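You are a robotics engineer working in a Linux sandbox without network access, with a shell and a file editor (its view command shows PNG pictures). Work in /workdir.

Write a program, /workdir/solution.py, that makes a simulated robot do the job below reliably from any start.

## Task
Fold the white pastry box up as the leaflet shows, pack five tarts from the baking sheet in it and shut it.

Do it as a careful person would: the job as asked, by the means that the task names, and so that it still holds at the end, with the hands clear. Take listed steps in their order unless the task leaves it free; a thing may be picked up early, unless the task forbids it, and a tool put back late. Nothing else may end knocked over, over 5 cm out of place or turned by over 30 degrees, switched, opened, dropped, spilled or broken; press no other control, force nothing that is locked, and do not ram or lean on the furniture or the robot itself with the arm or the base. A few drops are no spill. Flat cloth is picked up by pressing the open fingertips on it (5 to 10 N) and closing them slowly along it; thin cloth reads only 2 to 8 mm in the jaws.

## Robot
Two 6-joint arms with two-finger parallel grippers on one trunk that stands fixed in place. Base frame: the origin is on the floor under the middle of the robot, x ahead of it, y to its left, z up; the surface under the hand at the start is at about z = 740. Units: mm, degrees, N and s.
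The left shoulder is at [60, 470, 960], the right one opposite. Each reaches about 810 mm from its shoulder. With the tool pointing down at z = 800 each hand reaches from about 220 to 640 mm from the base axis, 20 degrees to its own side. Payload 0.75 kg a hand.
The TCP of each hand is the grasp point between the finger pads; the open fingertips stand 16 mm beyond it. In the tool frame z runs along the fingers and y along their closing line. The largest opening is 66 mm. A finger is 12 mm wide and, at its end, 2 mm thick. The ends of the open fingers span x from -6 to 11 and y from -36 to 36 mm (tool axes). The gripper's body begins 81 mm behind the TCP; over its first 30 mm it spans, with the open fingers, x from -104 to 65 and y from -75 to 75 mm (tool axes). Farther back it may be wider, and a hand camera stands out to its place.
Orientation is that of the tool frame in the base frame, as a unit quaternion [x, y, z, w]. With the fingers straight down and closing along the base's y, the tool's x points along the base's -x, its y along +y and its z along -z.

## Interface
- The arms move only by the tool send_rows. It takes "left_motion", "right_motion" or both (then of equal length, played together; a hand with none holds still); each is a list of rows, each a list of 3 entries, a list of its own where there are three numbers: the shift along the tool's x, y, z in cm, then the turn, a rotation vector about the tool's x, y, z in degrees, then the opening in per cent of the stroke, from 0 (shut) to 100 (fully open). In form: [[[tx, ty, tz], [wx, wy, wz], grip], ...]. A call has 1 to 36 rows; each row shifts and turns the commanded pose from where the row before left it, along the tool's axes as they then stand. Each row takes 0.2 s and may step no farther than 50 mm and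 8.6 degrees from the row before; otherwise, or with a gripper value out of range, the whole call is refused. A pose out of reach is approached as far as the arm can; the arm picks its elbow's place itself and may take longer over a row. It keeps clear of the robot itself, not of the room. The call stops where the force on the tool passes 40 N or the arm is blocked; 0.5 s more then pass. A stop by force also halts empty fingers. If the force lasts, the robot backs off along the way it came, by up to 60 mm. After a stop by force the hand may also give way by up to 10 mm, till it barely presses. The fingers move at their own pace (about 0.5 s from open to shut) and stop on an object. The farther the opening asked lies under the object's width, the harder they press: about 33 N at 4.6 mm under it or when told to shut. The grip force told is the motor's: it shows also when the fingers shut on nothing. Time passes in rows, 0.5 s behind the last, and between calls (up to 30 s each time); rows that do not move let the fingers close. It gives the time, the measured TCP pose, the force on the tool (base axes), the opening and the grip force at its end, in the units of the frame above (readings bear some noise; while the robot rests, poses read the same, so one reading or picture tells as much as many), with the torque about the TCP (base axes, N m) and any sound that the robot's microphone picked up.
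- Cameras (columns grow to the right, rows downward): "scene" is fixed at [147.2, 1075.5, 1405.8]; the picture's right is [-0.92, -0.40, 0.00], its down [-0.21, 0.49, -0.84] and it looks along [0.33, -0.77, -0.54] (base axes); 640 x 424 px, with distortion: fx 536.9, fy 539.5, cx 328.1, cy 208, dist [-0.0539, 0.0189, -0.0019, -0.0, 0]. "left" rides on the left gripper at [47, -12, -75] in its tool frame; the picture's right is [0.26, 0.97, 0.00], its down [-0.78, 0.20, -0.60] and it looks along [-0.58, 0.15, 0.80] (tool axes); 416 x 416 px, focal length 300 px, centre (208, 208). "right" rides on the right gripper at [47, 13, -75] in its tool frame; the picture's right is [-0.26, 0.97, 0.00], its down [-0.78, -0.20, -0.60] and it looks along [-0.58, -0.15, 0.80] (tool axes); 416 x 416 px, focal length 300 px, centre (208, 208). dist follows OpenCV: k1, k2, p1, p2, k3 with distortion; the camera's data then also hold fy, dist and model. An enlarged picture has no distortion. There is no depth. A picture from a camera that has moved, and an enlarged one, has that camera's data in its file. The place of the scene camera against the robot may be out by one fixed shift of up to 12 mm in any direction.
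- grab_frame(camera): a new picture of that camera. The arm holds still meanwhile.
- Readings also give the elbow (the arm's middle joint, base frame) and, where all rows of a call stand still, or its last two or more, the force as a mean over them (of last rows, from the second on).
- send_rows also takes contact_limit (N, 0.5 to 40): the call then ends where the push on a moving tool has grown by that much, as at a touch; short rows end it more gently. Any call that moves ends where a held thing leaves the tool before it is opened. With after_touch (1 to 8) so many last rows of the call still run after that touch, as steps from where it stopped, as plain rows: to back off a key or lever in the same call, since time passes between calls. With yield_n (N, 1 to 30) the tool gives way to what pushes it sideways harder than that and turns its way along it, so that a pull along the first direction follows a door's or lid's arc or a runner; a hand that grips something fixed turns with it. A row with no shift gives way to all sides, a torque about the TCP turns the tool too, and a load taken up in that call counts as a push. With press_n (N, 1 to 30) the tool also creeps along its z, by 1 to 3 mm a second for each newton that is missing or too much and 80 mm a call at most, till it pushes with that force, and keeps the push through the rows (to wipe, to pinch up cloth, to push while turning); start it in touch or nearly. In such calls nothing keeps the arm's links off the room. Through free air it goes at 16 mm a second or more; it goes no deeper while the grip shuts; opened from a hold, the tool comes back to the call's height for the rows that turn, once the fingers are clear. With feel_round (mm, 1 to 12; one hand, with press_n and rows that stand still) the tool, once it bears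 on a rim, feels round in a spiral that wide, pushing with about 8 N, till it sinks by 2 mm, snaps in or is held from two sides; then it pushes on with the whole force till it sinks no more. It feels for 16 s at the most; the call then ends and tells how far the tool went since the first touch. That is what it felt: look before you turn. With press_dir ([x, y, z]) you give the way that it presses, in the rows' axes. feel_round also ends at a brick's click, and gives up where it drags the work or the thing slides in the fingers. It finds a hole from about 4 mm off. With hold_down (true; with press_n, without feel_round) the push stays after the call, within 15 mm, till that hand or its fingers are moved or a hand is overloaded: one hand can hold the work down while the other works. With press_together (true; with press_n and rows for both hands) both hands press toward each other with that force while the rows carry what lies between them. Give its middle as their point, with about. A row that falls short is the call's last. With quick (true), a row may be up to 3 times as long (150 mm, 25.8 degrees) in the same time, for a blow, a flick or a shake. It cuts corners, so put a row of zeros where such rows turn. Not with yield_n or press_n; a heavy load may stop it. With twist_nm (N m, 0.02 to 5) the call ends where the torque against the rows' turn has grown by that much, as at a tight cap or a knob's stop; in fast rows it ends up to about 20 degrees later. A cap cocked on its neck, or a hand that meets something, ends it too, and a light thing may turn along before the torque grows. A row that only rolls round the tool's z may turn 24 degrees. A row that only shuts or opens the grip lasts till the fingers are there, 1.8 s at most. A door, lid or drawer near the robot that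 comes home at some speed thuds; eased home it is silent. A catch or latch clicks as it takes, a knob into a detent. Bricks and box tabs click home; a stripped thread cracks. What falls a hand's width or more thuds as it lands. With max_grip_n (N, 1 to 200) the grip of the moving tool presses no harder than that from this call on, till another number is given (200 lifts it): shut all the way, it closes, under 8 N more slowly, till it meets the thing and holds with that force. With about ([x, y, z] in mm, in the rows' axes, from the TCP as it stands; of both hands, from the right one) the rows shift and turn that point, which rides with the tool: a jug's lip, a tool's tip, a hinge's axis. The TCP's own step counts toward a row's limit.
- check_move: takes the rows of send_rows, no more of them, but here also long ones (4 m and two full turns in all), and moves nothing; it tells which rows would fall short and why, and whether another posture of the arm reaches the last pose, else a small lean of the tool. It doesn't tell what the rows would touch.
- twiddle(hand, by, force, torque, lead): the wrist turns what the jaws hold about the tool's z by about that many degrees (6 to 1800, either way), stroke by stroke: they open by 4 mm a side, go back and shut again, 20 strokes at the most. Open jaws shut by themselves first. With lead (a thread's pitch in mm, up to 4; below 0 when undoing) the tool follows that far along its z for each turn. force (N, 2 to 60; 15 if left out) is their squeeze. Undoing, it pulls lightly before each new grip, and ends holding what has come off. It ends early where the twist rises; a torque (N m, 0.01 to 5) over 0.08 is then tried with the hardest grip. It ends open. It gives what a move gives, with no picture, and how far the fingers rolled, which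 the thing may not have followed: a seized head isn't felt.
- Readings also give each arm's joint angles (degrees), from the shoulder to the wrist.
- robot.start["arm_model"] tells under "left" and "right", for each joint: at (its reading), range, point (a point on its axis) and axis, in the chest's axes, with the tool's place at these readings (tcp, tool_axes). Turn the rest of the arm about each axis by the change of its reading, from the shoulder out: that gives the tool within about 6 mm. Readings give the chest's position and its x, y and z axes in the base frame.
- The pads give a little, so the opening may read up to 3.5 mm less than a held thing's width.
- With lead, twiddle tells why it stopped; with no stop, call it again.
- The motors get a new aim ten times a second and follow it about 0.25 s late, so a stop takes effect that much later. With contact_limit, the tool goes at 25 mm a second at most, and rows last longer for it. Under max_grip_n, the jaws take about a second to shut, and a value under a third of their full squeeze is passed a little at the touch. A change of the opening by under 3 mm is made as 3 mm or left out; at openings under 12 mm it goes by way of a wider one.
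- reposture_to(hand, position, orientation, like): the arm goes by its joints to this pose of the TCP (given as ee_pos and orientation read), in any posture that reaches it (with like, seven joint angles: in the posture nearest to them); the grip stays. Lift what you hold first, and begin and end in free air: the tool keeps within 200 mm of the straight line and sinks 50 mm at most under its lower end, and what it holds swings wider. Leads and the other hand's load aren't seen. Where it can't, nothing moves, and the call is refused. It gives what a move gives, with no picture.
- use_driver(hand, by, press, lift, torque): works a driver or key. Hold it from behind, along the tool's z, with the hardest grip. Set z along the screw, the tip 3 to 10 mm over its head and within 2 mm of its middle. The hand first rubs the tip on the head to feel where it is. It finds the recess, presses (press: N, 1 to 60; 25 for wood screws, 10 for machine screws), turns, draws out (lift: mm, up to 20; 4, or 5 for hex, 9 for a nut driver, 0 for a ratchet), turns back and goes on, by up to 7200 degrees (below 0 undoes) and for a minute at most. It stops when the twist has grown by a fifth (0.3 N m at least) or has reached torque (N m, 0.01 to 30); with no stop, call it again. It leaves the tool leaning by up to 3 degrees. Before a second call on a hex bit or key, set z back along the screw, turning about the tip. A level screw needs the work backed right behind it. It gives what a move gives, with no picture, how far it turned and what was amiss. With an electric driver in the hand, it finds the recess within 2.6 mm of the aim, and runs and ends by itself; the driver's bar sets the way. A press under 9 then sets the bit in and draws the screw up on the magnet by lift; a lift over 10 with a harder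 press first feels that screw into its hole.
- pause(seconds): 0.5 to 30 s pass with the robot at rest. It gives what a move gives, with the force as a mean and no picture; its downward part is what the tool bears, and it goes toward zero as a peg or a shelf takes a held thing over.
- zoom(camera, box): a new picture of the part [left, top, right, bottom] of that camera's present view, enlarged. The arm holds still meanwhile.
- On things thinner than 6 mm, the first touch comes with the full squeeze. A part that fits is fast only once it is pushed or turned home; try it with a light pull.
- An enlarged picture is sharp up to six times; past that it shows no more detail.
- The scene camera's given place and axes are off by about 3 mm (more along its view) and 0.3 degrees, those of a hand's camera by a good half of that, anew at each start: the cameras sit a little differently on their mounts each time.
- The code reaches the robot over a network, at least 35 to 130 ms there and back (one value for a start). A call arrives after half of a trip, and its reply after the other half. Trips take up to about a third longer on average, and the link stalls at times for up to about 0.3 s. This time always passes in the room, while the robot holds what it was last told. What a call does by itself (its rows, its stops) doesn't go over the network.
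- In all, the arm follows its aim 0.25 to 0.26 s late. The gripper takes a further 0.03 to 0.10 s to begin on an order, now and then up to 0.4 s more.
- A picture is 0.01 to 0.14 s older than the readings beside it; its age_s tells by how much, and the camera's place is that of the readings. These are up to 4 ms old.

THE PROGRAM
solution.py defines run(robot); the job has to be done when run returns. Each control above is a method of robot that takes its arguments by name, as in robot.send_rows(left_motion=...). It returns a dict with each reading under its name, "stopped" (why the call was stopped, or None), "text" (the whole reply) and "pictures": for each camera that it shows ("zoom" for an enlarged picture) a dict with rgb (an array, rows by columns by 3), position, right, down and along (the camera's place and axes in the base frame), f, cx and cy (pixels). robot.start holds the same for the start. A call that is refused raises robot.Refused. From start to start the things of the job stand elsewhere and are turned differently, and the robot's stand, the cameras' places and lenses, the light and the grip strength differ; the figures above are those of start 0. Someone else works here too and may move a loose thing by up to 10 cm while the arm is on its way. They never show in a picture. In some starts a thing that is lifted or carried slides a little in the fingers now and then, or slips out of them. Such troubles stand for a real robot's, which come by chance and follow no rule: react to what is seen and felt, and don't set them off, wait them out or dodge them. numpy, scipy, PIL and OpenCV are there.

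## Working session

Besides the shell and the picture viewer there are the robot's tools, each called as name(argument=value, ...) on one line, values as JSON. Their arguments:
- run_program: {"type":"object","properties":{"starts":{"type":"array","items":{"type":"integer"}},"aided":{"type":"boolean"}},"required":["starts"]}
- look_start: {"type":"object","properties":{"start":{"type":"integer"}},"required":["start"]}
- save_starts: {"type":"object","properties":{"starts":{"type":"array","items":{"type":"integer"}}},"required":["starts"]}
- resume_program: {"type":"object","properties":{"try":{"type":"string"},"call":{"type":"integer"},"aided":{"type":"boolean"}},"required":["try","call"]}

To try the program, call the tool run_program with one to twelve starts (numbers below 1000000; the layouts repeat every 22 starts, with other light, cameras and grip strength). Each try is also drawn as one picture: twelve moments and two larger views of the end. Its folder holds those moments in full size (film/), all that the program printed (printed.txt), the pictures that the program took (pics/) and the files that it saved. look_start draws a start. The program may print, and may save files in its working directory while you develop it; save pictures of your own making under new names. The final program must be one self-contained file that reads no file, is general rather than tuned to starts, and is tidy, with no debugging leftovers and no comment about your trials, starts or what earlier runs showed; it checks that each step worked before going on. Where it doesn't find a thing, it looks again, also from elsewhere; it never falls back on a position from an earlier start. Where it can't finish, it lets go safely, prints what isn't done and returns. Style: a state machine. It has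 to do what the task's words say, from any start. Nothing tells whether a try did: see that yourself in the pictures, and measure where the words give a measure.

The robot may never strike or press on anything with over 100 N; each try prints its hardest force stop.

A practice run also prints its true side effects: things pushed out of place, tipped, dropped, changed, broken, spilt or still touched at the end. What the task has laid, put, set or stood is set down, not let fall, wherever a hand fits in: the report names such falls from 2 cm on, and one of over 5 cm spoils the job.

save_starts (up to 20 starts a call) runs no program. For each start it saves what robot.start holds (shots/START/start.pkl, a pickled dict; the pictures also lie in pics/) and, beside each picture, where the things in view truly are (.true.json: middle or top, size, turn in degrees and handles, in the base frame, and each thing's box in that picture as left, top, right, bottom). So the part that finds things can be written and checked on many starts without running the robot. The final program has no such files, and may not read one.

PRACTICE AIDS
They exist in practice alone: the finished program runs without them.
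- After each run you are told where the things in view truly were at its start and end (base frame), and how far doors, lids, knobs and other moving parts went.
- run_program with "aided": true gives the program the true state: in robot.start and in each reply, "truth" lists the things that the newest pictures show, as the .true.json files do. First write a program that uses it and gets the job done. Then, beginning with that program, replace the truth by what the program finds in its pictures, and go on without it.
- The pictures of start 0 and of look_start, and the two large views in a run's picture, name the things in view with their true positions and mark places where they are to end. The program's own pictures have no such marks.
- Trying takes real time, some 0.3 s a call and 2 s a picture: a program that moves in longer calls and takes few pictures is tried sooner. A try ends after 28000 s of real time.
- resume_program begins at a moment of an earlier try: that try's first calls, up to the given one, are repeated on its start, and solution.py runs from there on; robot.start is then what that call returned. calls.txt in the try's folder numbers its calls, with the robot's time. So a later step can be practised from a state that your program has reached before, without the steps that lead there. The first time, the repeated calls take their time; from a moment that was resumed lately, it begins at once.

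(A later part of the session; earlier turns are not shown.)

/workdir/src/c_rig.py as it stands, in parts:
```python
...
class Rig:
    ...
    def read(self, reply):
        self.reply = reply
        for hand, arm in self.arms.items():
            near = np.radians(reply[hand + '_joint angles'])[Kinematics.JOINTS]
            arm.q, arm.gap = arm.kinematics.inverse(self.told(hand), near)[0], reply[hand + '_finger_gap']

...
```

```bash
cd /workdir && cat src/c_rig.py dev/h.py dev/calib.py dev/fold.py dev/e8.py dev/b.sh
```

```text
# ---------------------------------------------------------------- moving and looking

FULL_GAP = 66.0
TIP_X, TIP_Z, TIP_THICKNESS = 2.0, 16.0, 2.5


class Trouble(Exception):
    """A step cannot go on as planned."""


class Arm:
    """What one arm was last told, and where its motors stand.

    The joints are soft: each lags by a sag and by a drag against its last motion, and both grow with the lever
    that the hand's weight has on it.
    """
    SAG, SAG_PER_MM = np.radians([-0.05, 0.65, -0.23, 0.05, 0, -0.1]), np.radians([0, 39, 5, 50, 41, 0]) / 1e4
    DRAG, DRAG_PER_MM = np.radians([0.13, -0.16, 0.06, 0.17, 0.17, 0.13]), np.radians([0, 22, 13, 0, 0, 0]) / 1e4
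    STIFFNESS = 1000 * np.array([45, 265, 227, 15, 37, 15.0])

    def __init__(self, kinematics):
        self.kinematics, self.q = kinematics, kinematics.home.copy()
        self.opening = self.gap = FULL_GAP
        self.restart(kinematics.tcp)

    def restart(self, aim):
        self.aim, self.goal, self.led = aim, self.q, self.q
        self.slack, self.trim, self.wrench = np.zeros(6), np.zeros(6), np.zeros(6)

    def row_to(self, q, wrench, opening):
        """The row that brings the joints to q while the tool exerts this force and moment."""
        T, J = self.kinematics.jacobian(q)
        lever = J.T @ np.r_[0, 0, 1, np.cross(-100 * T[:3, 2], (0, 0, 1))]
        self.trim = self.trim * np.exp(-np.abs(q - self.goal).max() / 1.5)
        led = q + J.T @ wrench / self.STIFFNESS + self.trim
        self.slack = np.clip(self.slack + (led - self.led) / np.radians(0.12), -1, 1)
        drag = np.maximum(self.DRAG + self.DRAG_PER_MM * np.abs(lever), 0)
        aim = self.kinematics.forward(led + self.SAG + self.SAG_PER_MM * lever + self.slack * drag)
        step = to_twist(inv(self.aim) @ aim)
        self.goal, self.led, self.aim, self.wrench, self.opening = q, led, aim, wrench, opening
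        return [(step[:3] / 10).tolist(), np.degrees(step[3:]).tolist(), float(100 * opening / FULL_GAP)]


class Stop:
    """A point of a hand's way: the tool's pose, its opening, and the push that it exerts at a point of the tool."""

    def __init__(self, place, opening=None, push=(0, 0, 0), at=(TIP_X, 0, TIP_Z)):
        self.place, self.opening = place, opening
        self.wrench = np.r_[push, np.cross(place[:3, :3] @ at, push)]


class Rig:
    """The robot, moved in true poses: the belief's calibration turns them into the motors' terms."""

    def __init__(self, robot):
        self.robot, self.belief = robot, Belief(robot.start)
        self.arms = {hand: Arm(self.belief.arms[hand]) for hand in HANDS}
        self.reply = robot.start

    def told(self, hand):
        return pose(self.reply[hand + '_ee_pos'], Rotation.from_quat(self.reply[hand + '_orientation']).as_matrix())

    def read(self, reply):
        self.reply = reply
        for hand, arm in self.arms.items():
            near = np.radians(reply[hand + '_joint angles'])[Kinematics.JOINTS]
            arm.q, arm.gap = arm.kinematics.inverse(self.told(hand), near)[0], reply[hand + '_finger_gap']

    def at(self, hand):
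        return self.belief.tool_pose(hand, self.arms[hand].q)

    def bound_for(self, hand):
        return self.belief.tool_pose(hand, self.arms[hand].goal)

    def swing(self, hand, place):
        """Go through free air by the joints. This also fixes the commanded pose, which rows only add to."""
        arm = self.arms[hand]
        q, miss = self.belief.joints_for(hand, place, arm.kinematics.home)
        aim = arm.kinematics.forward(q)
        self.read(self.robot.reposture_to(hand=hand, position=aim[:3, 3].tolist(),
                                          orientation=Rotation.from_matrix(aim[:3, :3]).as_quat().tolist(),
                                          like=np.insert(np.degrees(q), 2, 0).tolist()))
        arm.restart(aim)

    def plan(self, hand, stops, mm=35, degrees=7):
        """Joint angles, wrench and opening for each row of the way through these stops."""
        arm = self.arms[hand]
        rows, q, place, wrench, opening = [], arm.goal, self.bound_for(hand), arm.wrench, arm.opening
        for stop in stops:
            stop = stop if isinstance(stop, Stop) else Stop(stop)
            change, widen = stop.wrench - wrench, 0 if stop.opening is None else stop.opening - opening
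            steps = between(place, stop.place, mm, degrees, np.linalg.norm(change[:3]) / 3)
            for k, step in enumerate(steps, 1):
                q, miss = self.belief.joints_for(hand, step, q)
                if miss > 2:
                    raise Trouble(f'the {hand} hand does not reach {step[:3, 3].round()}')
                rows.append((q, wrench + change * k / len(steps), opening + widen * k / len(steps)))
            place, wrench, opening = stop.place, stop.wrench, opening + widen
        return rows

    def play(self, plans, **options):
        """Play the hands' plans together; a shorter one waits at its end."""
        length = max(map(len, plans.values()))
        for first in range(0, length, 36):
            motions = {hand + '_motion': [self.arms[hand].row_to(*rows[min(k, len(rows) - 1)])
                                          for k in range(first, min(first + 36, length))]
                       for hand, rows in plans.items()}
            self.read(self.robot.send_rows(**motions, **options))
            if self.reply['stopped']:
                for hand in plans:
                    self.arms[hand].restart(self.told(hand))
                raise Trouble(f"a move was stopped: {self.reply['stopped']}")

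    def move(self, hand, *stops, mm=35, degrees=7, **options):
        self.play({hand: self.plan(hand, stops, mm, degrees)}, **options)

    def settle(self, hand, mm=1.5):
        """In free air: correct the aim till the fingertips are this near to their goal."""
        arm = self.arms[hand]
        for _ in range(3):
            tip = (TIP_X, 0, TIP_Z)
            if np.linalg.norm(apply(self.at(hand), tip) - apply(self.bound_for(hand), tip)) < mm:
                return
            arm.trim = arm.trim + 0.7 * np.clip(arm.goal - arm.q, -0.03, 0.03)
            self.grip(hand, arm.opening)

    def grip(self, hand, opening, **options):
        arm = self.arms[hand]
        self.play({hand: [(arm.goal, arm.wrench, opening)]}, **options)

    def wait(self, seconds):
        self.read(self.robot.pause(seconds=seconds))

    def view(self, camera):
        view = View(camera, self.robot.grab_frame(camera=camera)['pictures'][camera])
        if camera not in HANDS:
            return view, None
        arm = self.arms[camera]
        return view, arm.kinematics.inverse(view.told @ inv(self.belief.mounts[camera]), arm.q)[0]

    def look(self, camera):
        """Take a picture and learn from it. Gives the fit, or None where the box was not made out."""
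        view, q = self.view(camera)
        fit = self.belief.measure(view, q)
        if fit is None or fit.matched.sum() < max(25, 0.3 * len(fit.matched)):
            return None
        self.belief.absorb(view, q, fit)
        return fit

    def viewpoint(self, hand, turn, target, distance):
        """The tool pose from which the hand's camera has the target over the fingertips."""
        mount = self.belief.mounts[hand]
        ray = mount[:3, :3] @ np.array([0, -0.2, 1])
        return pose(target - turn @ (mount[:3, 3] + distance * ray / np.linalg.norm(ray)), turn)


# ---- dev harness
import pickle, time, os, glob, traceback
np.set_printoptions(precision=1,suppress=True,linewidth=220)
def log(*a):
    with open('log.txt','a') as f: print(*a,file=f)
class Counted:
    def __init__(s,r): s.r=r; s.n=0; s.start=r.start; s.Refused=r.Refused; s.truth={}
    def __getattr__(s,k):
        def f(**kw):
            out=getattr(s.r,k)(**kw); s.n+=1
            if out.get('pictures') and 'truth' in out: s.truth=out['truth']
            snd=[l for l in out.get('text','').split('\n') if not l.startswith(('left_','right_','clock','chest','taken')) and 'allow a turn' not in l]
            if snd and k not in('zoom','grab_frame'): log('   >>',s.n,snd)
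            return out
        return f
def tstr(g):
    o=[]
    for t in g.robot.truth:
        n=t['name'].replace('white pastry box','').strip()
        if not n: o.append(f"box{t['centre']},{t['yaw']+90},tilt{t['tilt']}")
        elif 'now' in t and abs(t['now'])>.6: o.append(f"{n}={t['now']:.0f}")
    return ' '.join(o)
def bstr(g):
    b=g.belief
    return f"box{b.x[b.BOX][[0,1,5]]} "+' '.join(f'{n}={b.angle(n):.0f}' for n in PANELS if abs(b.angle(n))>.6)
_measure=Belief.measure; NPIC=[0]
def measure(s,view,q):
    f=_measure(s,view,q); NPIC[0]+=1
    im=cv2.resize(view.rgb,None,fx=1.5,fy=1.5)
    if f:
        for p,ok in zip(f.pixels,f.matched): cv2.circle(im,tuple(int(v) for v in (p+.5)*1.5),1,(0,0,255) if ok else (255,0,0),-1)
    cv2.imwrite(f'fit{NPIC[0]:03d}_{view.camera}.jpg',im[...,::-1])
    return f
Belief.measure=measure
def mark(g,name):
    r=g.robot; g.robot=None; rep=g.reply; g.reply=None
    pickle.dump({k:(v.__dict__ if k=='belief' else v) for k,v in g.__dict__.items()}|{'n':r.n},open(f'mark_{name}.pkl','wb')) if 0 else None
    b=g.belief
    pickle.dump(dict(n=r.n,x=b.x,P=b.P,mounts=b.mounts,kin={h:k.__dict__ for h,k in b.arms.items()},arms={h:{k:v for k,v in a.__dict__.items() if k!='kinematics'} for h,a in g.arms.items()},extra={k:v for k,v in g.__dict__.items() if k not in('robot','belief','arms','reply')}),open(f'mark_{name}.pkl','wb'))
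    g.robot=r; g.reply=rep; log(f'MARK {name} call {r.n} clock {rep["clock"]}')
def restore(robot,run,name):
    d=pickle.load(open(glob.glob(f'/workdir/runs/{run}*/mark_{name}.pkl')[0],'rb'))
    g=Rig.__new__(Rig); g.robot=Counted(robot); g.robot.n=d['n']; g.reply=robot.start; b=g.belief=Belief.__new__(Belief)
    b.x,b.P,b.mounts,b.arms=d['x'],d['P'],d['mounts'],{}; g.arms={}
    for h in HANDS:
        k=b.arms[h]=Kinematics.__new__(Kinematics); k.__dict__=d['kin'][h]; g.arms[h]=Arm(k); g.arms[h].__dict__.update(d['arms'][h])
    g.__dict__.update(d['extra'])
    return g
def snap(g,pt=(0,0,0),w=60,tag=''):
    v=View('scene',SCENE[0]) if SCENE else g.view('scene')[0]
    c=v.pixels(apply(inv(g.belief.camera_pose(v,None))@g.belief.box_pose(),pt)); c=np.clip(c,(w,w*.66),(640-w,424-w*.66))
    p=g.robot.zoom(camera='scene',box=[int(c[0]-w),int(c[1]-w*.66),int(c[0]+w),int(c[1]+w*.66)])['pictures']['zoom']
    im=(255*(p['rgb']/255)**.7).astype(np.uint8); NPIC[0]+=1; cv2.putText(im,f'{NPIC[0]} {tag}',(5,20),0,.6,(255,255,0),2)
    cv2.imwrite(f'snap{NPIC[0]:03d}.jpg',im[...,::-1]); log('  snap',NPIC[0],tag,tstr(g))
SCENE=[]
def state(g,h,tag='',off=(TIP_X,0,TIP_Z)):
    Bi=inv(g.belief.box_pose())
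    log(tag,h,'goal',apply(Bi@g.bound_for(h),off),'at',apply(Bi@g.at(h),off),'lag',np.degrees(g.arms[h].goal-g.arms[h].q),'F',np.array(g.reply.get(h+'_mean force',g.reply[h+'_wrist_force'])),'gap',g.arms[h].gap,'n',g.robot.n)
def hsnap(g,cam,pt,w=50,tag=''):
    v,q=g.view(cam)
    c=v.pixels(apply(inv(g.belief.camera_pose(v,q))@g.belief.box_pose(),pt)); c=np.clip(c,(w,w*.66),(416-w,416-w*.66))
    p=g.robot.zoom(camera=cam,box=[int(c[0]-w),int(c[1]-w*.66),int(c[0]+w),int(c[1]+w*.66)])['pictures']['zoom']
    im=(255*(p['rgb']/255)**.6).astype(np.uint8); NPIC[0]+=1; cv2.putText(im,f'{NPIC[0]} {tag}',(5,20),0,.6,(255,255,0),2)
    cv2.imwrite(f'snap{NPIC[0]:03d}.jpg',im[...,::-1]); log('  snap',NPIC[0],tag,tstr(g))
def cs(a): return np.cos(np.radians(a)),np.sin(np.radians(a))
def tr(g,tag=''):
    r=g.robot.grab_frame(camera='scene'); log('   ',tag,'t',r.get('clock'),tstr(g))
PARK={'left':pose([300,400,980],tool(-20)),'right':pose([330,-250,980],tool(20))}
def calib(g,hands=('left','right')):
    b=g.belief; v=View('scene',g.robot.start['pictures']['scene']); p,sc=find_blank(v,v.told)
    b.expect_box(*p,8,3); b.absorb(v,None,b.measure(v,None))
    v=View('left',g.robot.start['pictures']['left']); f=b.measure(v,g.arms['left'].q)
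    if f and f.matched.sum()>40: b.absorb(v,g.arms['left'].q,f)
    g.swing('right',PARK['right']); g.swing('left',g.viewpoint('left',tool(-20),apply(b.box_pose(),(0,0,0)),300))
    for h,views in (('left',[(-20,0,0,(0,0),300),(20,20,180,(-40,40),220),(-60,10,-60,(120,-40),230),(-100,15,-100,(0,-60),230),(-150,25,-20,(-20,-20),250),(-180,0,0,(0,50),190)]),
                    ('right',[(70,20,70,(0,-40),280),(20,30,70,(40,-80),220),(130,30,70,(-30,-60),230),(60,10,60,(-40,-120),200)])):
        if h not in hands: continue
        for yaw,lean,tw,t,d in views:
            T=g.viewpoint(h,tool(yaw,lean,tw),apply(b.box_pose(),(*t,0)),d)
            try: g.move(h,T,mm=45,degrees=8)
            except Trouble as e: log(e); continue
            f=g.look(h); log(h,'err',g.at(h)[:3,3]-T[:3,3],f and (int(f.matched.sum()),len(f.matched)),np.degrees(b.x[b.OFFSETS[h]]),b.x[b.BASE[h]],b.x[b.MOUNT[h]][:3],bstr(g))
        if h=='right': g.move(h,PARK[h])
    log(tstr(g))
class Fold:
    def __init__(s,g,name,along,L,side):
        i=INDEX[name]; ax=AXES[i]; s.L=L; s.name=name; s.side=side
        s.F=g.belief.box_pose()@panel_frames(g.belief.angles)[PARENT[i]]@from_axes(PIVOTS[i]+along*np.abs(ax),ax,np.cross((0,0,1),ax),(0,0,1))
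    def stop(s,d,phi,gap,press=0,up=0,opening=None):
        R=rx(phi)@tool(90-90*s.side); at=np.array([TIP_X,-s.side*(gap/2+TIP_THICKNESS),TIP_Z])
        return Stop(s.F@pose(np.array([0,-d,HALF_CARD+up])-R@at,R),gap if opening is None else opening,(0,0,-press),at)
    def solve(s,a,d,c,w=-1.5):
        ca,sa=cs(a); e=np.array([s.L*ca-w*sa+d,s.L*sa+w*ca-HALF_CARD]); r=np.linalg.norm(e)
        return np.degrees(np.arctan2(e[1],e[0])-np.arcsin(c/r)),np.sqrt(r*r-c*c)-TIP_THICKNESS
    def where(s,g,tag=''):
        T=inv(s.F)@g.at('left'); gap=g.arms['left'].gap
        log(tag,'A',apply(T,(TIP_X,-s.side*(gap/2+2.5),16)),'B',apply(T,(TIP_X,s.side*gap/2,16)),'phi %.1f'%np.degrees(np.arctan2(T[1,2],-T[2,2])),'gap',gap,'grip',g.reply['left_grip_force'],'F',np.array(g.reply['left_wrist_force']))
def nudge(g,f,mode,top=50):
    d=66+2.5-f.L-4
    g.move('left',f.stop(d,-3,66,up=50),f.stop(d,-3,66,up=8)); g.settle('left'); f.where(g,'above')
    g.move('left',f.stop(d,-3,66),f.stop(d,-3,66,10),mm=4); f.where(g,'down')
    if mode=='pos':
        g.move('left',f.stop(d-3,-2.5,59,12)); f.where(g,'squeeze')
        st=[]
        for a in np.arange(3,top+1,4):
            dd=d-4-a*.14; st.append(f.stop(dd,*f.solve(a,dd,1.5,0),12))
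        g.move('left',*st); f.where(g,'top')
    else:
        g.move('left',f.stop(d,-2.5,62,12,opening=40),f.stop(d,-2.5,62,12,opening=40),max_grip_n=mode); g.wait(.5); f.where(g,'squeeze')
        g.move('left',*[f.stop(d,*f.solve(a,d,1.5,0),12,opening=40) for a in np.arange(3,top+1,4)]); f.where(g,'top')
    tr(g,'nudged')
    g.move('left',f.stop(d,20,66,up=3),f.stop(d,0,66,up=60),max_grip_n=200); tr(g,'free')
def fold_over(g,f,a0,top,hold=8):
    ca,sa=cs(a0); d=min(22,66+2.5-f.L*ca-6); c=f.L*sa-3
    g.move('left',f.stop(d,0,66,up=8)); g.settle('left')
    g.move('left',f.stop(d,0,66),f.stop(d,0,66,10),mm=4); f.where(g,'down')
    st=[]; lean=top-100
    for a in np.r_[np.arange(a0+4,top,7),top]:
        phi,gap=f.solve(a,d,c)
        if phi>lean or a>120:
            phi=lean; ca,sa=cs(a); n=np.array(cs(phi)); t=np.array([n[1],-n[0]]); A=np.array([-d,1.5])
            gap=(np.array([f.L*ca+1.5*sa,f.L*sa-1.5*ca])-A)@n-2.5
            out=np.array([sa,-ca]); gap=max(gap,(1.5-A@out)/(n@out)-2.5) if a-phi>90 else gap
        st.append(f.stop(d,phi,gap,12))
    k=len(st)//2
    g.move('left',*st[:k]); f.where(g,'half'); tr(g)
    g.move('left',*st[k:]); f.where(g,'top'); tr(g); g.wait(hold); tr(g,'held')
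    g.move('left',f.stop(d,lean-10,50,3),f.stop(d,0,60,up=5),f.stop(d,0,60,up=70)); tr(g,'free')
def truth_angle(g,name):
    n={'sideL':'left side','sideR':'right side','wingL':'left lid wing','wingR':'right lid wing','earFL':'left front ear','earFR':'right front ear','earBL':'left back ear','earBR':'right back ear','front':'front wall','top':'wall top','inner':'inner wall','back':'back wall','lid':'lid','flap':'lid flap'}[name]
    return ([t['now'] for t in g.robot.truth if t['name']=='white pastry box '+n]+[None])[0]
def run(robot):
    g=Rig(Counted(robot)); b=g.belief; calib(g,('left',)); mark(g,'cal')
    k=int(b.x[b.BOX][1]>300)
    for name,mode in (('sideR',('pos',7)[k]),('sideL',(10,'pos')[k])):
        side=1 if name=='sideR' else -1
        log('=====',name,mode)
        f=Fold(g,name,0,45,side); nudge(g,f,mode)
        b.doubt_box(3,1.5); b.expect_angle(name,15,12); g.look('left'); log(bstr(g),'|',tstr(g))
        a=b.angle(name)
        if a>8:
            f=Fold(g,name,0,45,side); fold_over(g,f,a,138)
            b.doubt_box(3,1.5); b.expect_angle(name,75,12); g.look('left'); log(bstr(g),'|',tstr(g))
        mark(g,name)
#!/bin/bash
cd /workdir; cat src/[abc]_* dev/h.py dev/calib.py $(for f in "$@"; do echo dev/$f.py; done) > solution.py; python -m py_compile solution.py
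```

```bash
cd /workdir && cat src/b_vision.py
```

```text
# ---------------------------------------------------------------- pictures

def sample(image, pixels):
    pixels = pixels.astype(np.float32)
    return cv2.remap(image, pixels[..., 0], pixels[..., 1], cv2.INTER_LINEAR, borderMode=cv2.BORDER_REPLICATE)


class View:
    """A picture, with the measures that tell how well a model's edges lie on it."""

    def __init__(self, camera, picture):
        self.camera, self.rgb = camera, picture['rgb']
        self.told = from_axes(picture['position'], picture['right'], picture['down'], picture['along'])
        self.focal = np.array([picture['f'], picture.get('fy', picture['f'])])
        self.centre = np.array([picture['cx'], picture['cy']]) - 0.5
        self.size = np.array(self.rgb.shape[1::-1])
        if 'dist' in picture:
            K = np.array([[self.focal[0], 0, self.centre[0]], [0, self.focal[1], self.centre[1]], [0, 0, 1]])
            self.rgb = cv2.undistort(self.rgb, K, np.array(picture['dist'], float))
        self.light = cv2.GaussianBlur(self.rgb[..., 0].astype(np.float32) + 12, (0, 0), 0.7)
        smooth = cv2.GaussianBlur(np.log(self.light), (0, 0), 2.0)
        slope = np.dstack([cv2.Sobel(smooth, cv2.CV_32F, 1, 0), cv2.Sobel(smooth, cv2.CV_32F, 0, 1)]) / 8
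        self.slope = slope / np.maximum(np.linalg.norm(slope, axis=2, keepdims=True), 0.03)
        self.slope[[0, -1]] = self.slope[:, [0, -1]] = 0

    def pixels(self, points):
        return points[..., :2] / np.maximum(points[..., 2:], 1) * self.focal + self.centre

    def inside(self, points, margin=3):
        pixels = self.pixels(points)
        return (points[..., 2] > 25) & (pixels > margin).all(-1) & (pixels < self.size - 1 - margin).all(-1)

    def normals(self, points, tangent, outward):
        pixels = self.pixels(points)
        along, out = self.pixels(points + tangent) - pixels, self.pixels(points + outward) - pixels
        normal = along[..., ::-1] * (1, -1) / (np.linalg.norm(along, axis=-1, keepdims=True) + 1e-9)
        return normal * np.sign((normal * out).sum(-1, keepdims=True))

    def edges(self, box, angles):
        """The model's edge samples in the picture, for the box's pose in the camera's frame."""
        panel, points, tangent, outward, cut = visible_edges(angles, inv(box)[:3, 3])
        points, tangent, outward = apply(box, points), tangent @ box[:3, :3].T, outward @ box[:3, :3].T
        keep = self.inside(points)
        return panel[keep], points[keep], tangent[keep], outward[keep], cut[keep]

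    def support(self, points, tangent, outward):
        """From 0 to 1 for each sample: how plainly the picture turns darker outward there."""
        fall = -(sample(self.slope, self.pixels(points)) * self.normals(points, tangent, outward)).sum(-1)
        return np.clip(fall, 0, 1) ** 4

    def best_move(self, box, angles, moves):
        """The one of these moves (in the camera's frame) that lays the cut edges best on the picture."""
        _, points, tangent, outward, cut = self.edges(box, angles)
        pick = np.nonzero(cut)[0][::max(1, cut.sum() // 150)]
        if not len(pick):
            return np.eye(4)
        R = moves[:, :3, :3].transpose(0, 2, 1)
        score = self.support(points[pick] @ R + moves[:, None, :3, 3], tangent[pick] @ R, outward[pick] @ R)
        return moves[score.sum(1).argmax()]

    def offsets(self, pixels, normal, cut, reach):
        """How far along each normal the picture's edge lies, and how much that counts."""
        steps = np.arange(-reach - 1, reach + 1.01, 0.5)
        line = pixels[:, None] + steps[:, None] * normal[:, None]
        profile = sum(sample(self.light, line + k * normal[:, None, ::-1] * (1, -1)) for k in (-1.5, 0, 1.5))
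        fall = (profile[:, :-2] - profile[:, 2:]) / profile.max(1, keepdims=True)
        fall, steps = np.where(cut[:, None], fall, np.abs(fall)), steps[2:-2]
        before, here, after = fall[:, :-2], fall[:, 1:-1], fall[:, 2:]
        merit = ((here >= before) & (here > after)) * np.minimum(here, 0.12) * np.exp(-0.7 * (steps / reach) ** 2)
        best = np.arange(len(pixels)), merit.argmax(1)
        a, b, c = before[best], here[best], after[best]
        offset = steps[best[1]] + np.clip(0.25 * (a - c) / np.minimum(a - 2 * b + c, -1e-6), -0.5, 0.5)
        return offset, np.clip((b - 0.015) / 0.06, 0, 1) * (merit[best] > 0) * np.where(cut, 1, 0.3)

    def fit(self, box, angles, prior_box, prior_angles, prior_information):
        """Pull the model's edges onto the picture's. Gives pose, angles, their information and the matches."""
        for reach in (9, 6, 6, 4, 3, 3, 2.5):
            panel, points, tangent, outward, cut = self.edges(box, angles)
            if len(panel) < 10:
                return None
            normal = self.normals(points, tangent, outward)
            offset, weight = self.offsets(self.pixels(points), normal, cut, reach)
            pull = normal * self.focal / points[:, 2:]
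            pull = np.c_[pull, -(pull * points[:, :2]).sum(1) / points[:, 2]]
            frames = box @ panel_frames(angles)
            axes = np.einsum('kij,kj->ki', frames[:, :3, :3], AXES)
            pivots = np.einsum('kij,kj->ki', frames[:, :3, :3], PIVOTS) + frames[:, :3, 3]
            swing = np.einsum('ni,nki->nk', pull, np.cross(axes, points[:, None] - pivots)) * CARRIED[panel]
            J = np.c_[pull, np.cross(points, pull), np.radians(swing)]
            strayed = np.r_[to_twist(box @ inv(prior_box)), angles - prior_angles]
            step = np.zeros(J.shape[1])
            for k in (2, 4, 6, 8):
                trust = J.T * weight / (1 + ((offset - J @ step) / max(0.6, reach / k)) ** 2) ** 2
                step = np.linalg.solve(trust @ J + prior_information, trust @ offset - prior_information @ strayed)
            box, angles = from_twist(step) @ box, angles + step[6:]
        matched = (np.abs(offset - J @ step) < 1.2) & (weight > 0.2)
        return Fit(box, angles, trust @ J, panel, self.pixels(points), matched)

    def from_above(self, camera, height, low, high, cell):
        """The picture laid on a level plane (rows along y, columns along x), and where it has data."""
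        x, y = np.meshgrid(np.arange(low[0], high[0], cell), np.arange(low[1], high[1], cell))
        points = apply(inv(camera), np.dstack([x, y, np.full(x.shape, height)]))
        return sample(self.rgb, self.pixels(points)).astype(np.float32), self.inside(points)


class Fit:
    def __init__(self, box, angles, information, panel, pixels, matched):
        self.box, self.angles, self.information = box, angles, information
        self.panel, self.pixels, self.matched = panel, pixels, matched

    def count(self, name):
        return int(self.matched[self.panel == INDEX[name]].sum())


def find_blank(view, camera):
    """The flat blank's x, y and heading anywhere on the table, with the share of its outline that shows."""
    low, high, cell, radius = np.array([-150, -650]), np.array([1050, 950]), 4.0, 80
    top, seen = view.from_above(camera, TABLE + 2 * HALF_CARD, low, high, cell)
    top = cv2.GaussianBlur(top, (0, 0), 0.8) + 8
    greenness = np.log(top[..., 1] ** 2 / (top[..., 0] * top[..., 2]))
    green = (seen & (greenness > 0.3)).astype(np.float32)
    pale = (seen & (greenness < 0.3) & (top[..., 0] > 1.3 * np.median(top[..., 0][green > 0]))).astype(np.float32)
    shape = MASKS.max(0)
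    best = (-np.inf,)
    for heading in range(-180, 180, 3):
        A = rz(heading)[:2, :2] / cell
        body = cv2.warpAffine(shape, np.c_[A, radius - A @ MASK_ORIGIN], (2 * radius + 1,) * 2)
        near = np.ones((7, 7), np.uint8)
        inner, outer = np.float32(body - cv2.erode(body, near)), np.float32(cv2.dilate(body, near) - body)
        score = cv2.filter2D(pale - green, -1, inner - outer + 0.15 * body, borderType=cv2.BORDER_CONSTANT)
        score /= (inner + outer + 0.15 * body).sum()
        row, col = np.unravel_index(score.argmax(), score.shape)
        best = max(best, (float(score[row, col]), low[0] + col * cell, low[1] + row * cell, heading))
    return best[1:], best[0]


# ---------------------------------------------------------------- what is known

class Belief:
    """A Kalman filter over the errors of arms and cameras, the box's pose and its creases' angles."""
    OFFSETS = {'left': slice(0, 6), 'right': slice(15, 21)}
    BASE = {'left': slice(6, 9), 'right': slice(21, 24)}
    MOUNT = {'left': slice(9, 15), 'right': slice(24, 30), 'scene': slice(30, 36)}
    BOX, ANGLES = slice(36, 42), slice(42, 42 + len(PANELS))
    VIEW_NOISE = np.r_[[0.3] * 3, np.radians([0.07] * 3), [0.3] * len(PANELS)]

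    def __init__(self, start):
        chest = np.array(start['chest position'])
        self.arms = {hand: Kinematics(start['arm_model'][hand], chest) for hand in HANDS}
        self.mounts = {hand: inv(self.arms[hand].tcp) @ View(hand, start['pictures'][hand]).told for hand in HANDS}
        arm = np.r_[np.radians([1, 1, 1, 2, 3, 3]), [4] * 3, [1.7] * 3, np.radians([0.2] * 3)]
        spread = np.r_[arm, arm, [8] * 3, np.radians([0.35] * 3), 1, 1, 0.05, 0.01, 0.01, 1, [0.01] * len(PANELS)]
        self.x, self.P = np.zeros(len(spread)), np.diag(spread ** 2)
        self.x[self.BOX][2] = TABLE + HALF_CARD

    def tool_pose(self, hand, q, x=None):
        x = self.x if x is None else x
        return pose(x[self.BASE[hand]]) @ self.arms[hand].forward(q + x[self.OFFSETS[hand]])

    def joints_for(self, hand, goal, near):
        offsets = self.x[self.OFFSETS[hand]]
        q, miss = self.arms[hand].inverse(pose(-self.x[self.BASE[hand]]) @ goal, near + offsets)
        return q - offsets, miss

    def camera_pose(self, view, q, x=None):
        x = self.x if x is None else x
        mounted = view.told if q is None else self.tool_pose(view.camera, q, x) @ self.mounts[view.camera]
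        return mounted @ from_twist(x[self.MOUNT[view.camera]])

    def box_pose(self, x=None):
        b = (self.x if x is None else x)[self.BOX]
        return pose(b[:3], rz(b[5]) @ ry(b[4]) @ rx(b[3]))

    @property
    def angles(self):
        return self.x[self.ANGLES]

    def angle(self, name):
        return self.angles[INDEX[name]]

    def _reset(self, i, value, spread):
        self.x[i], self.P[i], self.P[:, i] = value, 0, 0
        self.P[i, i] = spread ** 2

    def expect_box(self, x, y, heading, mm, degrees):
        for k, value, spread in ((0, x, mm), (1, y, mm), (5, heading, degrees)):
            self._reset(self.BOX.start + k, value, spread)

    def doubt_box(self, mm, degrees):
        for k, spread in ((0, mm), (1, mm), (5, degrees)):
            self.P[self.BOX.start + k, self.BOX.start + k] += spread ** 2

    def expect_angle(self, name, value, spread):
        self._reset(self.ANGLES.start + INDEX[name], value, spread)

    def _seen_box(self, view, q, x):
        return inv(self.camera_pose(view, q, x)) @ self.box_pose(x)

    def _sensitivity(self, view, q, x):
        back = inv(self._seen_box(view, q, x))
        H = np.zeros((6 + len(PANELS), len(x)))
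        H[6:, self.ANGLES] = np.eye(len(PANELS))
        for i, nudge in enumerate(np.eye(len(x))[:self.ANGLES.start] * 1e-5):
            H[:6, i] = to_twist(self._seen_box(view, q, x + nudge) @ back) / 1e-5
        return H

    def _search_turn(self, view, box, span):
        steps = np.arange(-span, span + 0.01, 0.7)
        turns = rot(np.radians([(a, b, c) for a in steps for b in steps for c in steps[::3]]))
        wrist = np.array([0, 0, -60.0])
        moves = np.array([pose(wrist - R @ wrist, R) for R in turns])
        return view.best_move(box, self.angles, moves) @ box

    def _search_place(self, view, box, mm, degrees):
        cell = max(1.5, mm / 14)
        shifts, turns = np.arange(-mm, mm + 0.01, cell), np.arange(-degrees, degrees + 0.01, cell / 2)
        moves = np.array([pose(turn=rz(turn)) for turn in turns])[:, None].repeat(len(shifts) ** 2, 1)
        moves[:, :, :2, 3] = np.dstack(np.meshgrid(shifts, shifts)).reshape(-1, 2)
        return view.best_move(box, self.angles, box @ moves.reshape(-1, 4, 4) @ inv(box)) @ box

    def _search_angle(self, view, box, angles, i, span):
        best = (0, angles[i])
        for value in self.angles[i] + np.arange(-span, span + 0.01, 2.0):
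            trial = angles.copy()
            trial[i] = value
            panel, points, tangent, outward, cut = view.edges(box, trial)
            own = cut & CARRIED[panel, i]
            if own.sum() > 3:
                support = view.support(points[None, own], tangent[None, own], outward[None, own])
                best = max(best, ((support - 0.15).sum() - ((value - self.angles[i]) / span) ** 2, value))
        angles[i] = best[1]

    def measure(self, view, q):
        """Fit the box to a picture, searching first along whatever is in doubt."""
        prior = self._seen_box(view, q, self.x)
        H = self._sensitivity(view, q, self.x)
        S = H @ self.P @ H.T + np.diag(self.VIEW_NOISE ** 2)
        spread = np.sqrt(np.diag(self.P))
        box, angles = prior, self.angles.copy()
        tilt = np.degrees(np.sqrt(np.diag(H[3:6, :36] @ self.P[:36, :36] @ H[3:6, :36].T))).max()
        if tilt > 1.2:
            box = self._search_turn(view, box, 8.4)
        elif spread[self.BOX][:2].max() > 3.5:
            box = self._search_place(view, box, 2 * spread[self.BOX][:2].max(), 2 * spread[self.BOX][5])
        for i in np.nonzero(spread[self.ANGLES] > 4)[0]:
            self._search_angle(view, box, angles, i, 2 * spread[self.ANGLES][i])
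        return view.fit(box, angles, prior, self.angles.copy(), np.linalg.inv(S))

    def absorb(self, view, q, fit):
        """Take a fit into the filter."""
        x = self.x
        for _ in range(2):
            H = self._sensitivity(view, q, x)
            S = H @ self.P @ H.T + np.diag(self.VIEW_NOISE ** 2)
            gain = self.P @ H.T @ np.linalg.inv(S)
            surprise = np.r_[to_twist(fit.box @ inv(self._seen_box(view, q, x))), fit.angles - x[self.ANGLES]]
            x = self.x + gain @ (surprise + H @ (x - self.x))
        P = self.P - gain @ (S - np.linalg.inv(np.linalg.inv(S) + fit.information)) @ gain.T
        self.x, self.P = x, (P + P.T) / 2
```

View /workdir/start0/pics/000_scene.png

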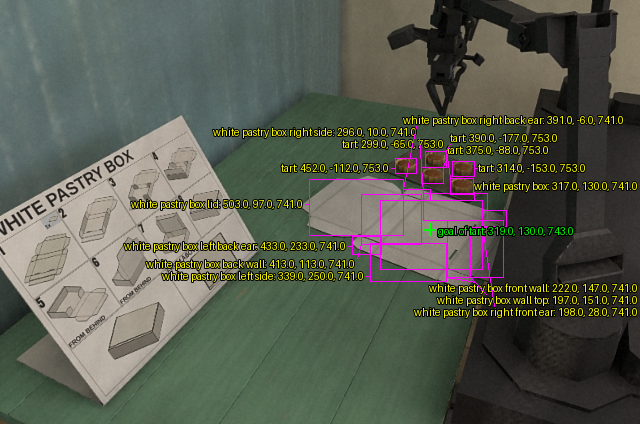

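View /workdir/dev/leaf.png

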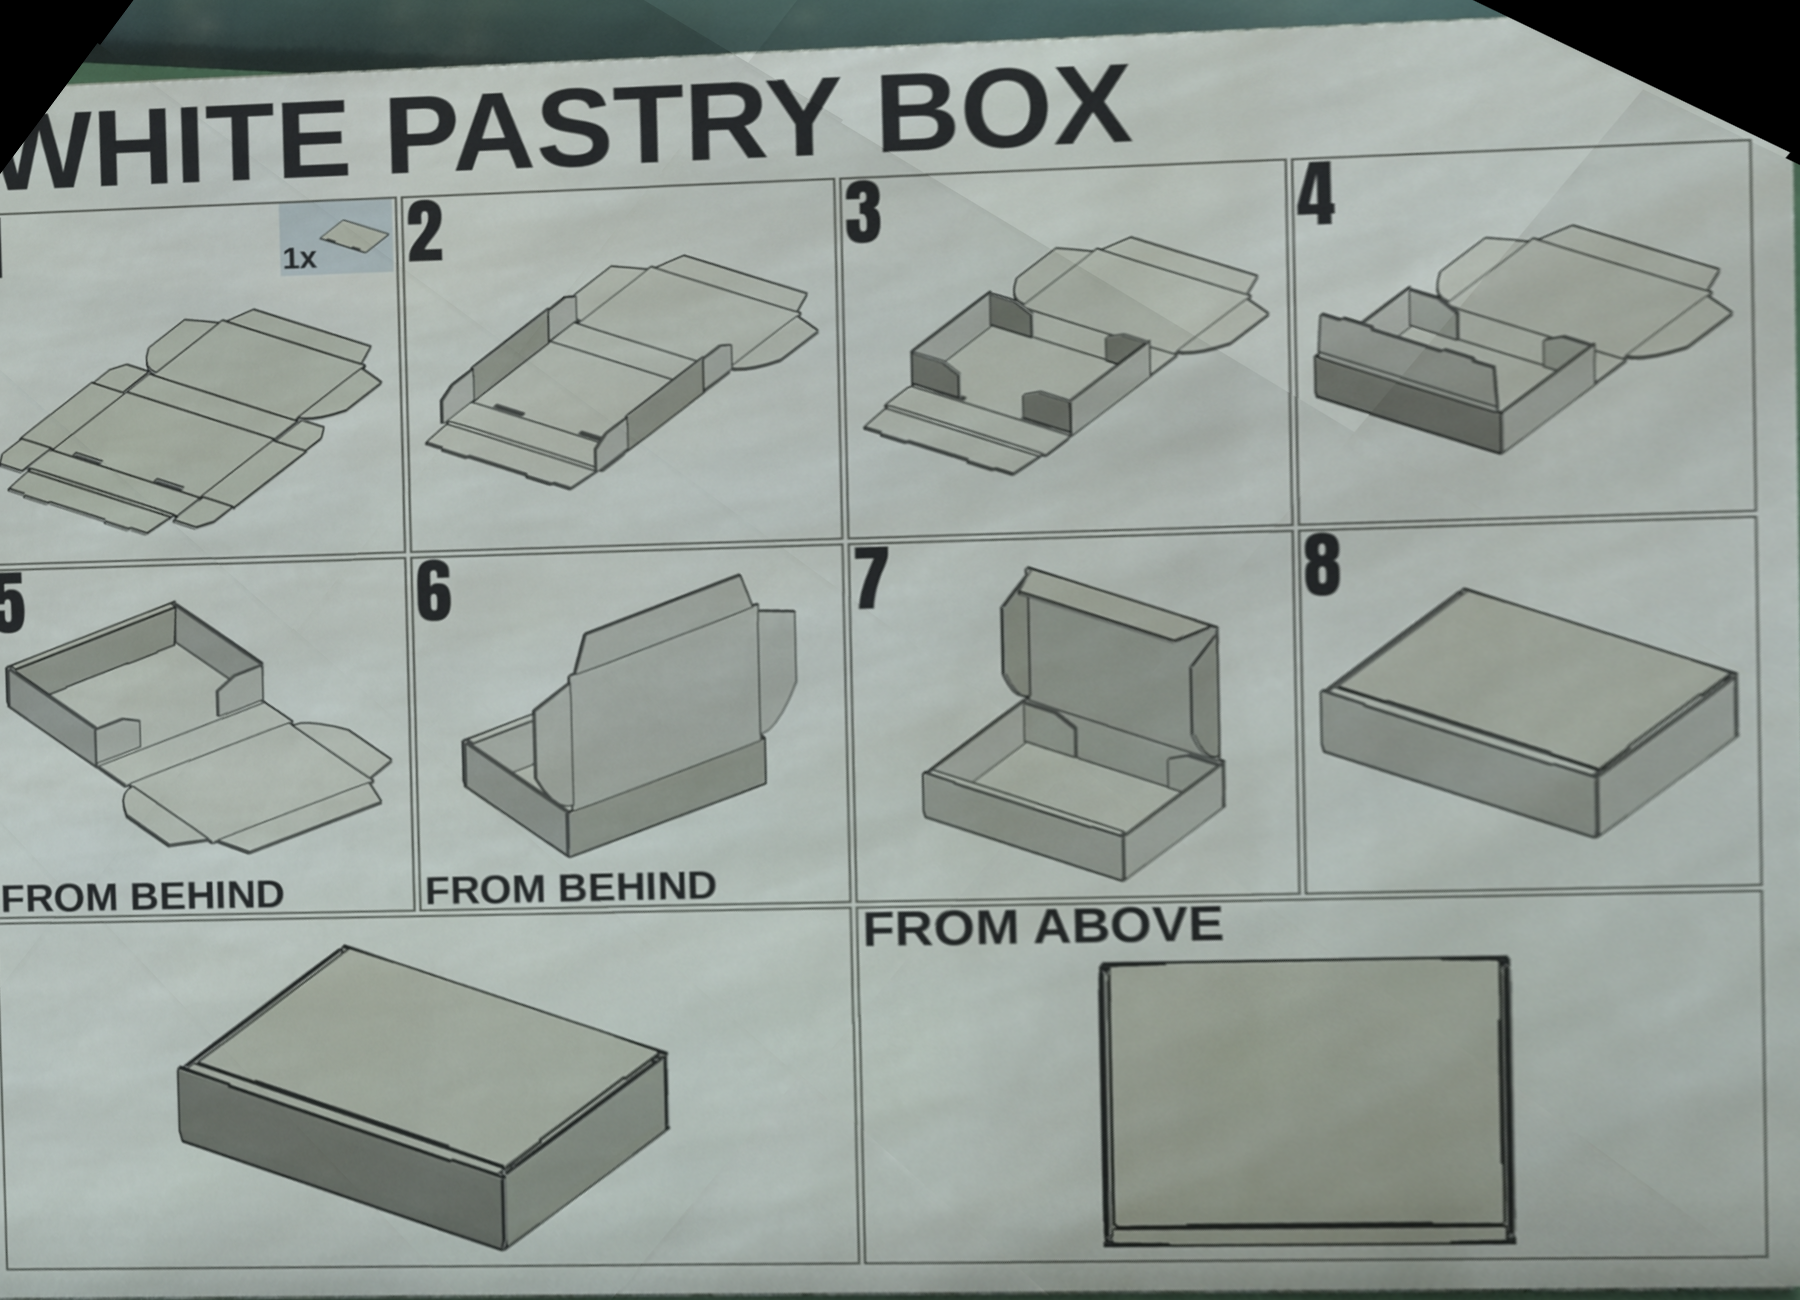

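```bash
cd /workdir && ls runs | tail -8; python -c "
import pickle,numpy as np
s=pickle.load(open('shots/0/start.pkl','rb'))
for h in ('left','right'):
    m=s['arm_model'][h]
    for k in m: print(h,k,m[k])
"; python - <<'E'
import json,glob
f=sorted(glob.glob('/workdir/shots/0/pics/*scene*.true.json'))[0]
print(open(f).read()[:3500])
E
```

```text
015_start12
016_start0
016_start12
016_start5
017_start12
017_start19
017_start2
017_start4
left at [53.08, 21.76, 0.0, 67.91, 0.14, 91.24, 52.81]
left range [[-175.0, 175.0], [-104.0, 70.0], [0.0, 0.0], [2.0, 178.0], [-175.0, 175.0], [-105.0, 126.0], [-175.0, 175.0]]
left point [[60.0, 470.0, -48.0], [60.0, 470.0, 0.0], [60.0, 470.0, 0.0], [160.0, 336.9, 256.5], [280.2, 177.0, 257.7], [340.3, 97.0, 258.2], [339.1, 98.2, 153.5]]
left axis [[0.0, 0.0, -1.0], [0.7994, 0.6007, 0.0], [0.0, 0.0, 0.0], [0.7994, 0.6007, 0.0], [-0.6007, 0.7994, -0.0057], [0.7994, 0.6007, -0.0025], [0.0115, -0.0112, 0.9999]]
left slides [False, False, False, False, False, False, False]
left tcp [338.0, 99.3, 58.5]
left tool_axes [[-0.9999, 0.0038, 0.0108], [0.004, 0.9999, 0.0112], [-0.0107, 0.0112, -0.9999]]
right at [40.58, 6.93, 0.0, 81.45, 0.04, 92.48, 40.39]
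right range [[-175.0, 175.0], [-104.0, 70.0], [0.0, 0.0], [2.0, 178.0], [-175.0, 175.0], [-105.0, 126.0], [-175.0, 175.0]]
right point [[60.0, -470.0, -48.1], [60.0, -470.0, 0.0], [60.0, -470.0, 0.0], [132.4, -408.0, 290.6], [284.2, -277.9, 296.3], [360.1, -212.9, 299.1], [358.9, -213.9, 194.4]]
right axis [[0.0, 0.0, 1.0], [-0.6506, 0.7594, 0.0], [0.0, 0.0, 0.0], [-0.6506, 0.7594, 0.0], [0.7591, 0.6503, 0.0283], [-0.6506, 0.7594, 0.0006], [-0.0117, -0.0092, -0.9999]]
right slides [False, False, False, False, False, False, False]
right tcp [357.9, -214.7, 99.4]
right tool_axes [[-0.9999, -0.0025, 0.011], [-0.0026, 1.0, -0.0092], [-0.0109, -0.0092, -0.9999]]
{"time_s": 0.0, "things": [{"name": "white pastry box", "centre": [317.0, 130.0, 741.0], "size": [198.0, 148.0, 3.0], "yaw": -100.0, "tilt": 0, "foot_top_z": [740.0, 743.0], "box": [380, 200, 482, 269]}, {"name": "tart", "centre": [375.0, -88.0, 753.0], "size": [54.0, 54.0, 18.0], "yaw": -27.0, "tilt": 0, "foot_top_z": [744.0, 762.0], "box": [421, 167, 443, 183]}, {"name": "white pastry box inside", "top": [319.0, 130.0, 743.0], "size": [171.0, 111.0], "yaw": -100.0}, {"name": "tart", "centre": [314.0, -153.0, 753.0], "size": [54.0, 54.0, 18.0], "yaw": -67.0, "tilt": 0, "foot_top_z": [744.0, 762.0], "box": [452, 161, 474, 176]}, {"name": "tart", "centre": [299.0, -65.0, 753.0], "size": [54.0, 54.0, 18.0], "yaw": -107.0, "tilt": 0, "foot_top_z": [744.0, 762.0], "box": [450, 178, 473, 194]}, {"name": "tart", "centre": [452.0, -112.0, 753.0], "size": [54.0, 54.0, 18.0], "yaw": 53.0, "tilt": 0, "foot_top_z": [744.0, 762.0], "box": [395, 158, 416, 173]}, {"name": "tart", "centre": [390.0, -177.0, 753.0], "size": [54.0, 54.0, 18.0], "yaw": 13.0, "tilt": 0, "foot_top_z": [744.0, 762.0], "box": [425, 151, 446, 167]}, {"name":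 "white pastry box back wall", "centre": [413.0, 113.0, 741.0], "moves": "turns", "axis": [-0.17, -0.98, 0.0], "pivot": [390.0, 117.0, 741.0], "now": -0.0, "shut_open": [90.0, 0.0], "box": [361, 194, 421, 244]}, {"name": "white pastry box right side", "centre": [296.0, 10.0, 741.0], "moves": "turns", "axis": [-0.98, 0.17, 0.0], "pivot": [300.0, 32.0, 741.0], "now": 0.0, "shut_open": [90.0, 0.0], "box": [423, 193, 487, 220]}, {"name": "white pastry box right back ear", "centre": [391.0, -6.0, 741.0], "handles": [[410.0, -6.0, 741.0]], "moves": "turns", "axis": [-0.17, -0.98, 0.0], "pivot": [366.0, -3.0, 741.0], "now": 0.0, "shut_open": [90.0, 0.0], "box": [403, 189, 430, 200]}, {"name": "white pastry box front wall", "centre": [222.0, 147.0, 741.0], "moves": "turns", "axis": [0.17, 0.98, 0.0], "pivot": [244.0, 143.0, 741.0], "now": -0.0, "shut_open": [90.0, 0.0], "box": [447, 220, 503, 277]}, {"name": "white pastry box wall top", "centre": [197.0, 151.0, 741.0], "moves": "turns", "axis": [0.17, 0.98, 0.0], "pivot": [200.0, 151.0, 741.0], "now": -0.0, "shut_open": [90.0, 0.0], "box": [470, 227, 503, 277]}, {"name": "white pastry box right front ear", "centre": [198.0, 28.0, 741.0], "handles": [[177.0, 36.0, 741.0]], "moves": "turns", "axis": [0.17, 0.98, 0.0], "pivot": [226.0, 22.0, 741.0], "now": -0.0, "shut_open": [90.0, 0.0], "box": [482, 210, 506, 226]}, {"name": "white pastry box left side", "centre": [339.0, 250.0, 741.0], "moves": "turns", "axis": [0.98, -0.17, 0.0], "pivot": [335.0, 227.0, 741.0], "now": 0.0, "shut_open": [90.0, 0.0], "box": [370, 243, 446, 281]}, {"name": "white pastry box lid", "centre": [503.0, 97.0, 741.0], "moves": "turns", "axis": [-0.17, -0.98, 0.0], "pivot": [435.0, 109.0, 741.0], "now": -0.0, "shut_open": [90.0, 0.0], "box": [309, 179, 403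, 235]}, {"name": "white pastry box left back ear", "centre": [433.0, 233.0, 741.0], "handles": [[450.0, 220.0, 741.0]], "moves": "turns", "axis": [-0.17, -0.98, 0.0], "pivot": [408.0, 238.0, 741.0], "now": 0.0, "shut_open": [90.0, 0.0], "box": [352, 236, 381, 254]}]}
```

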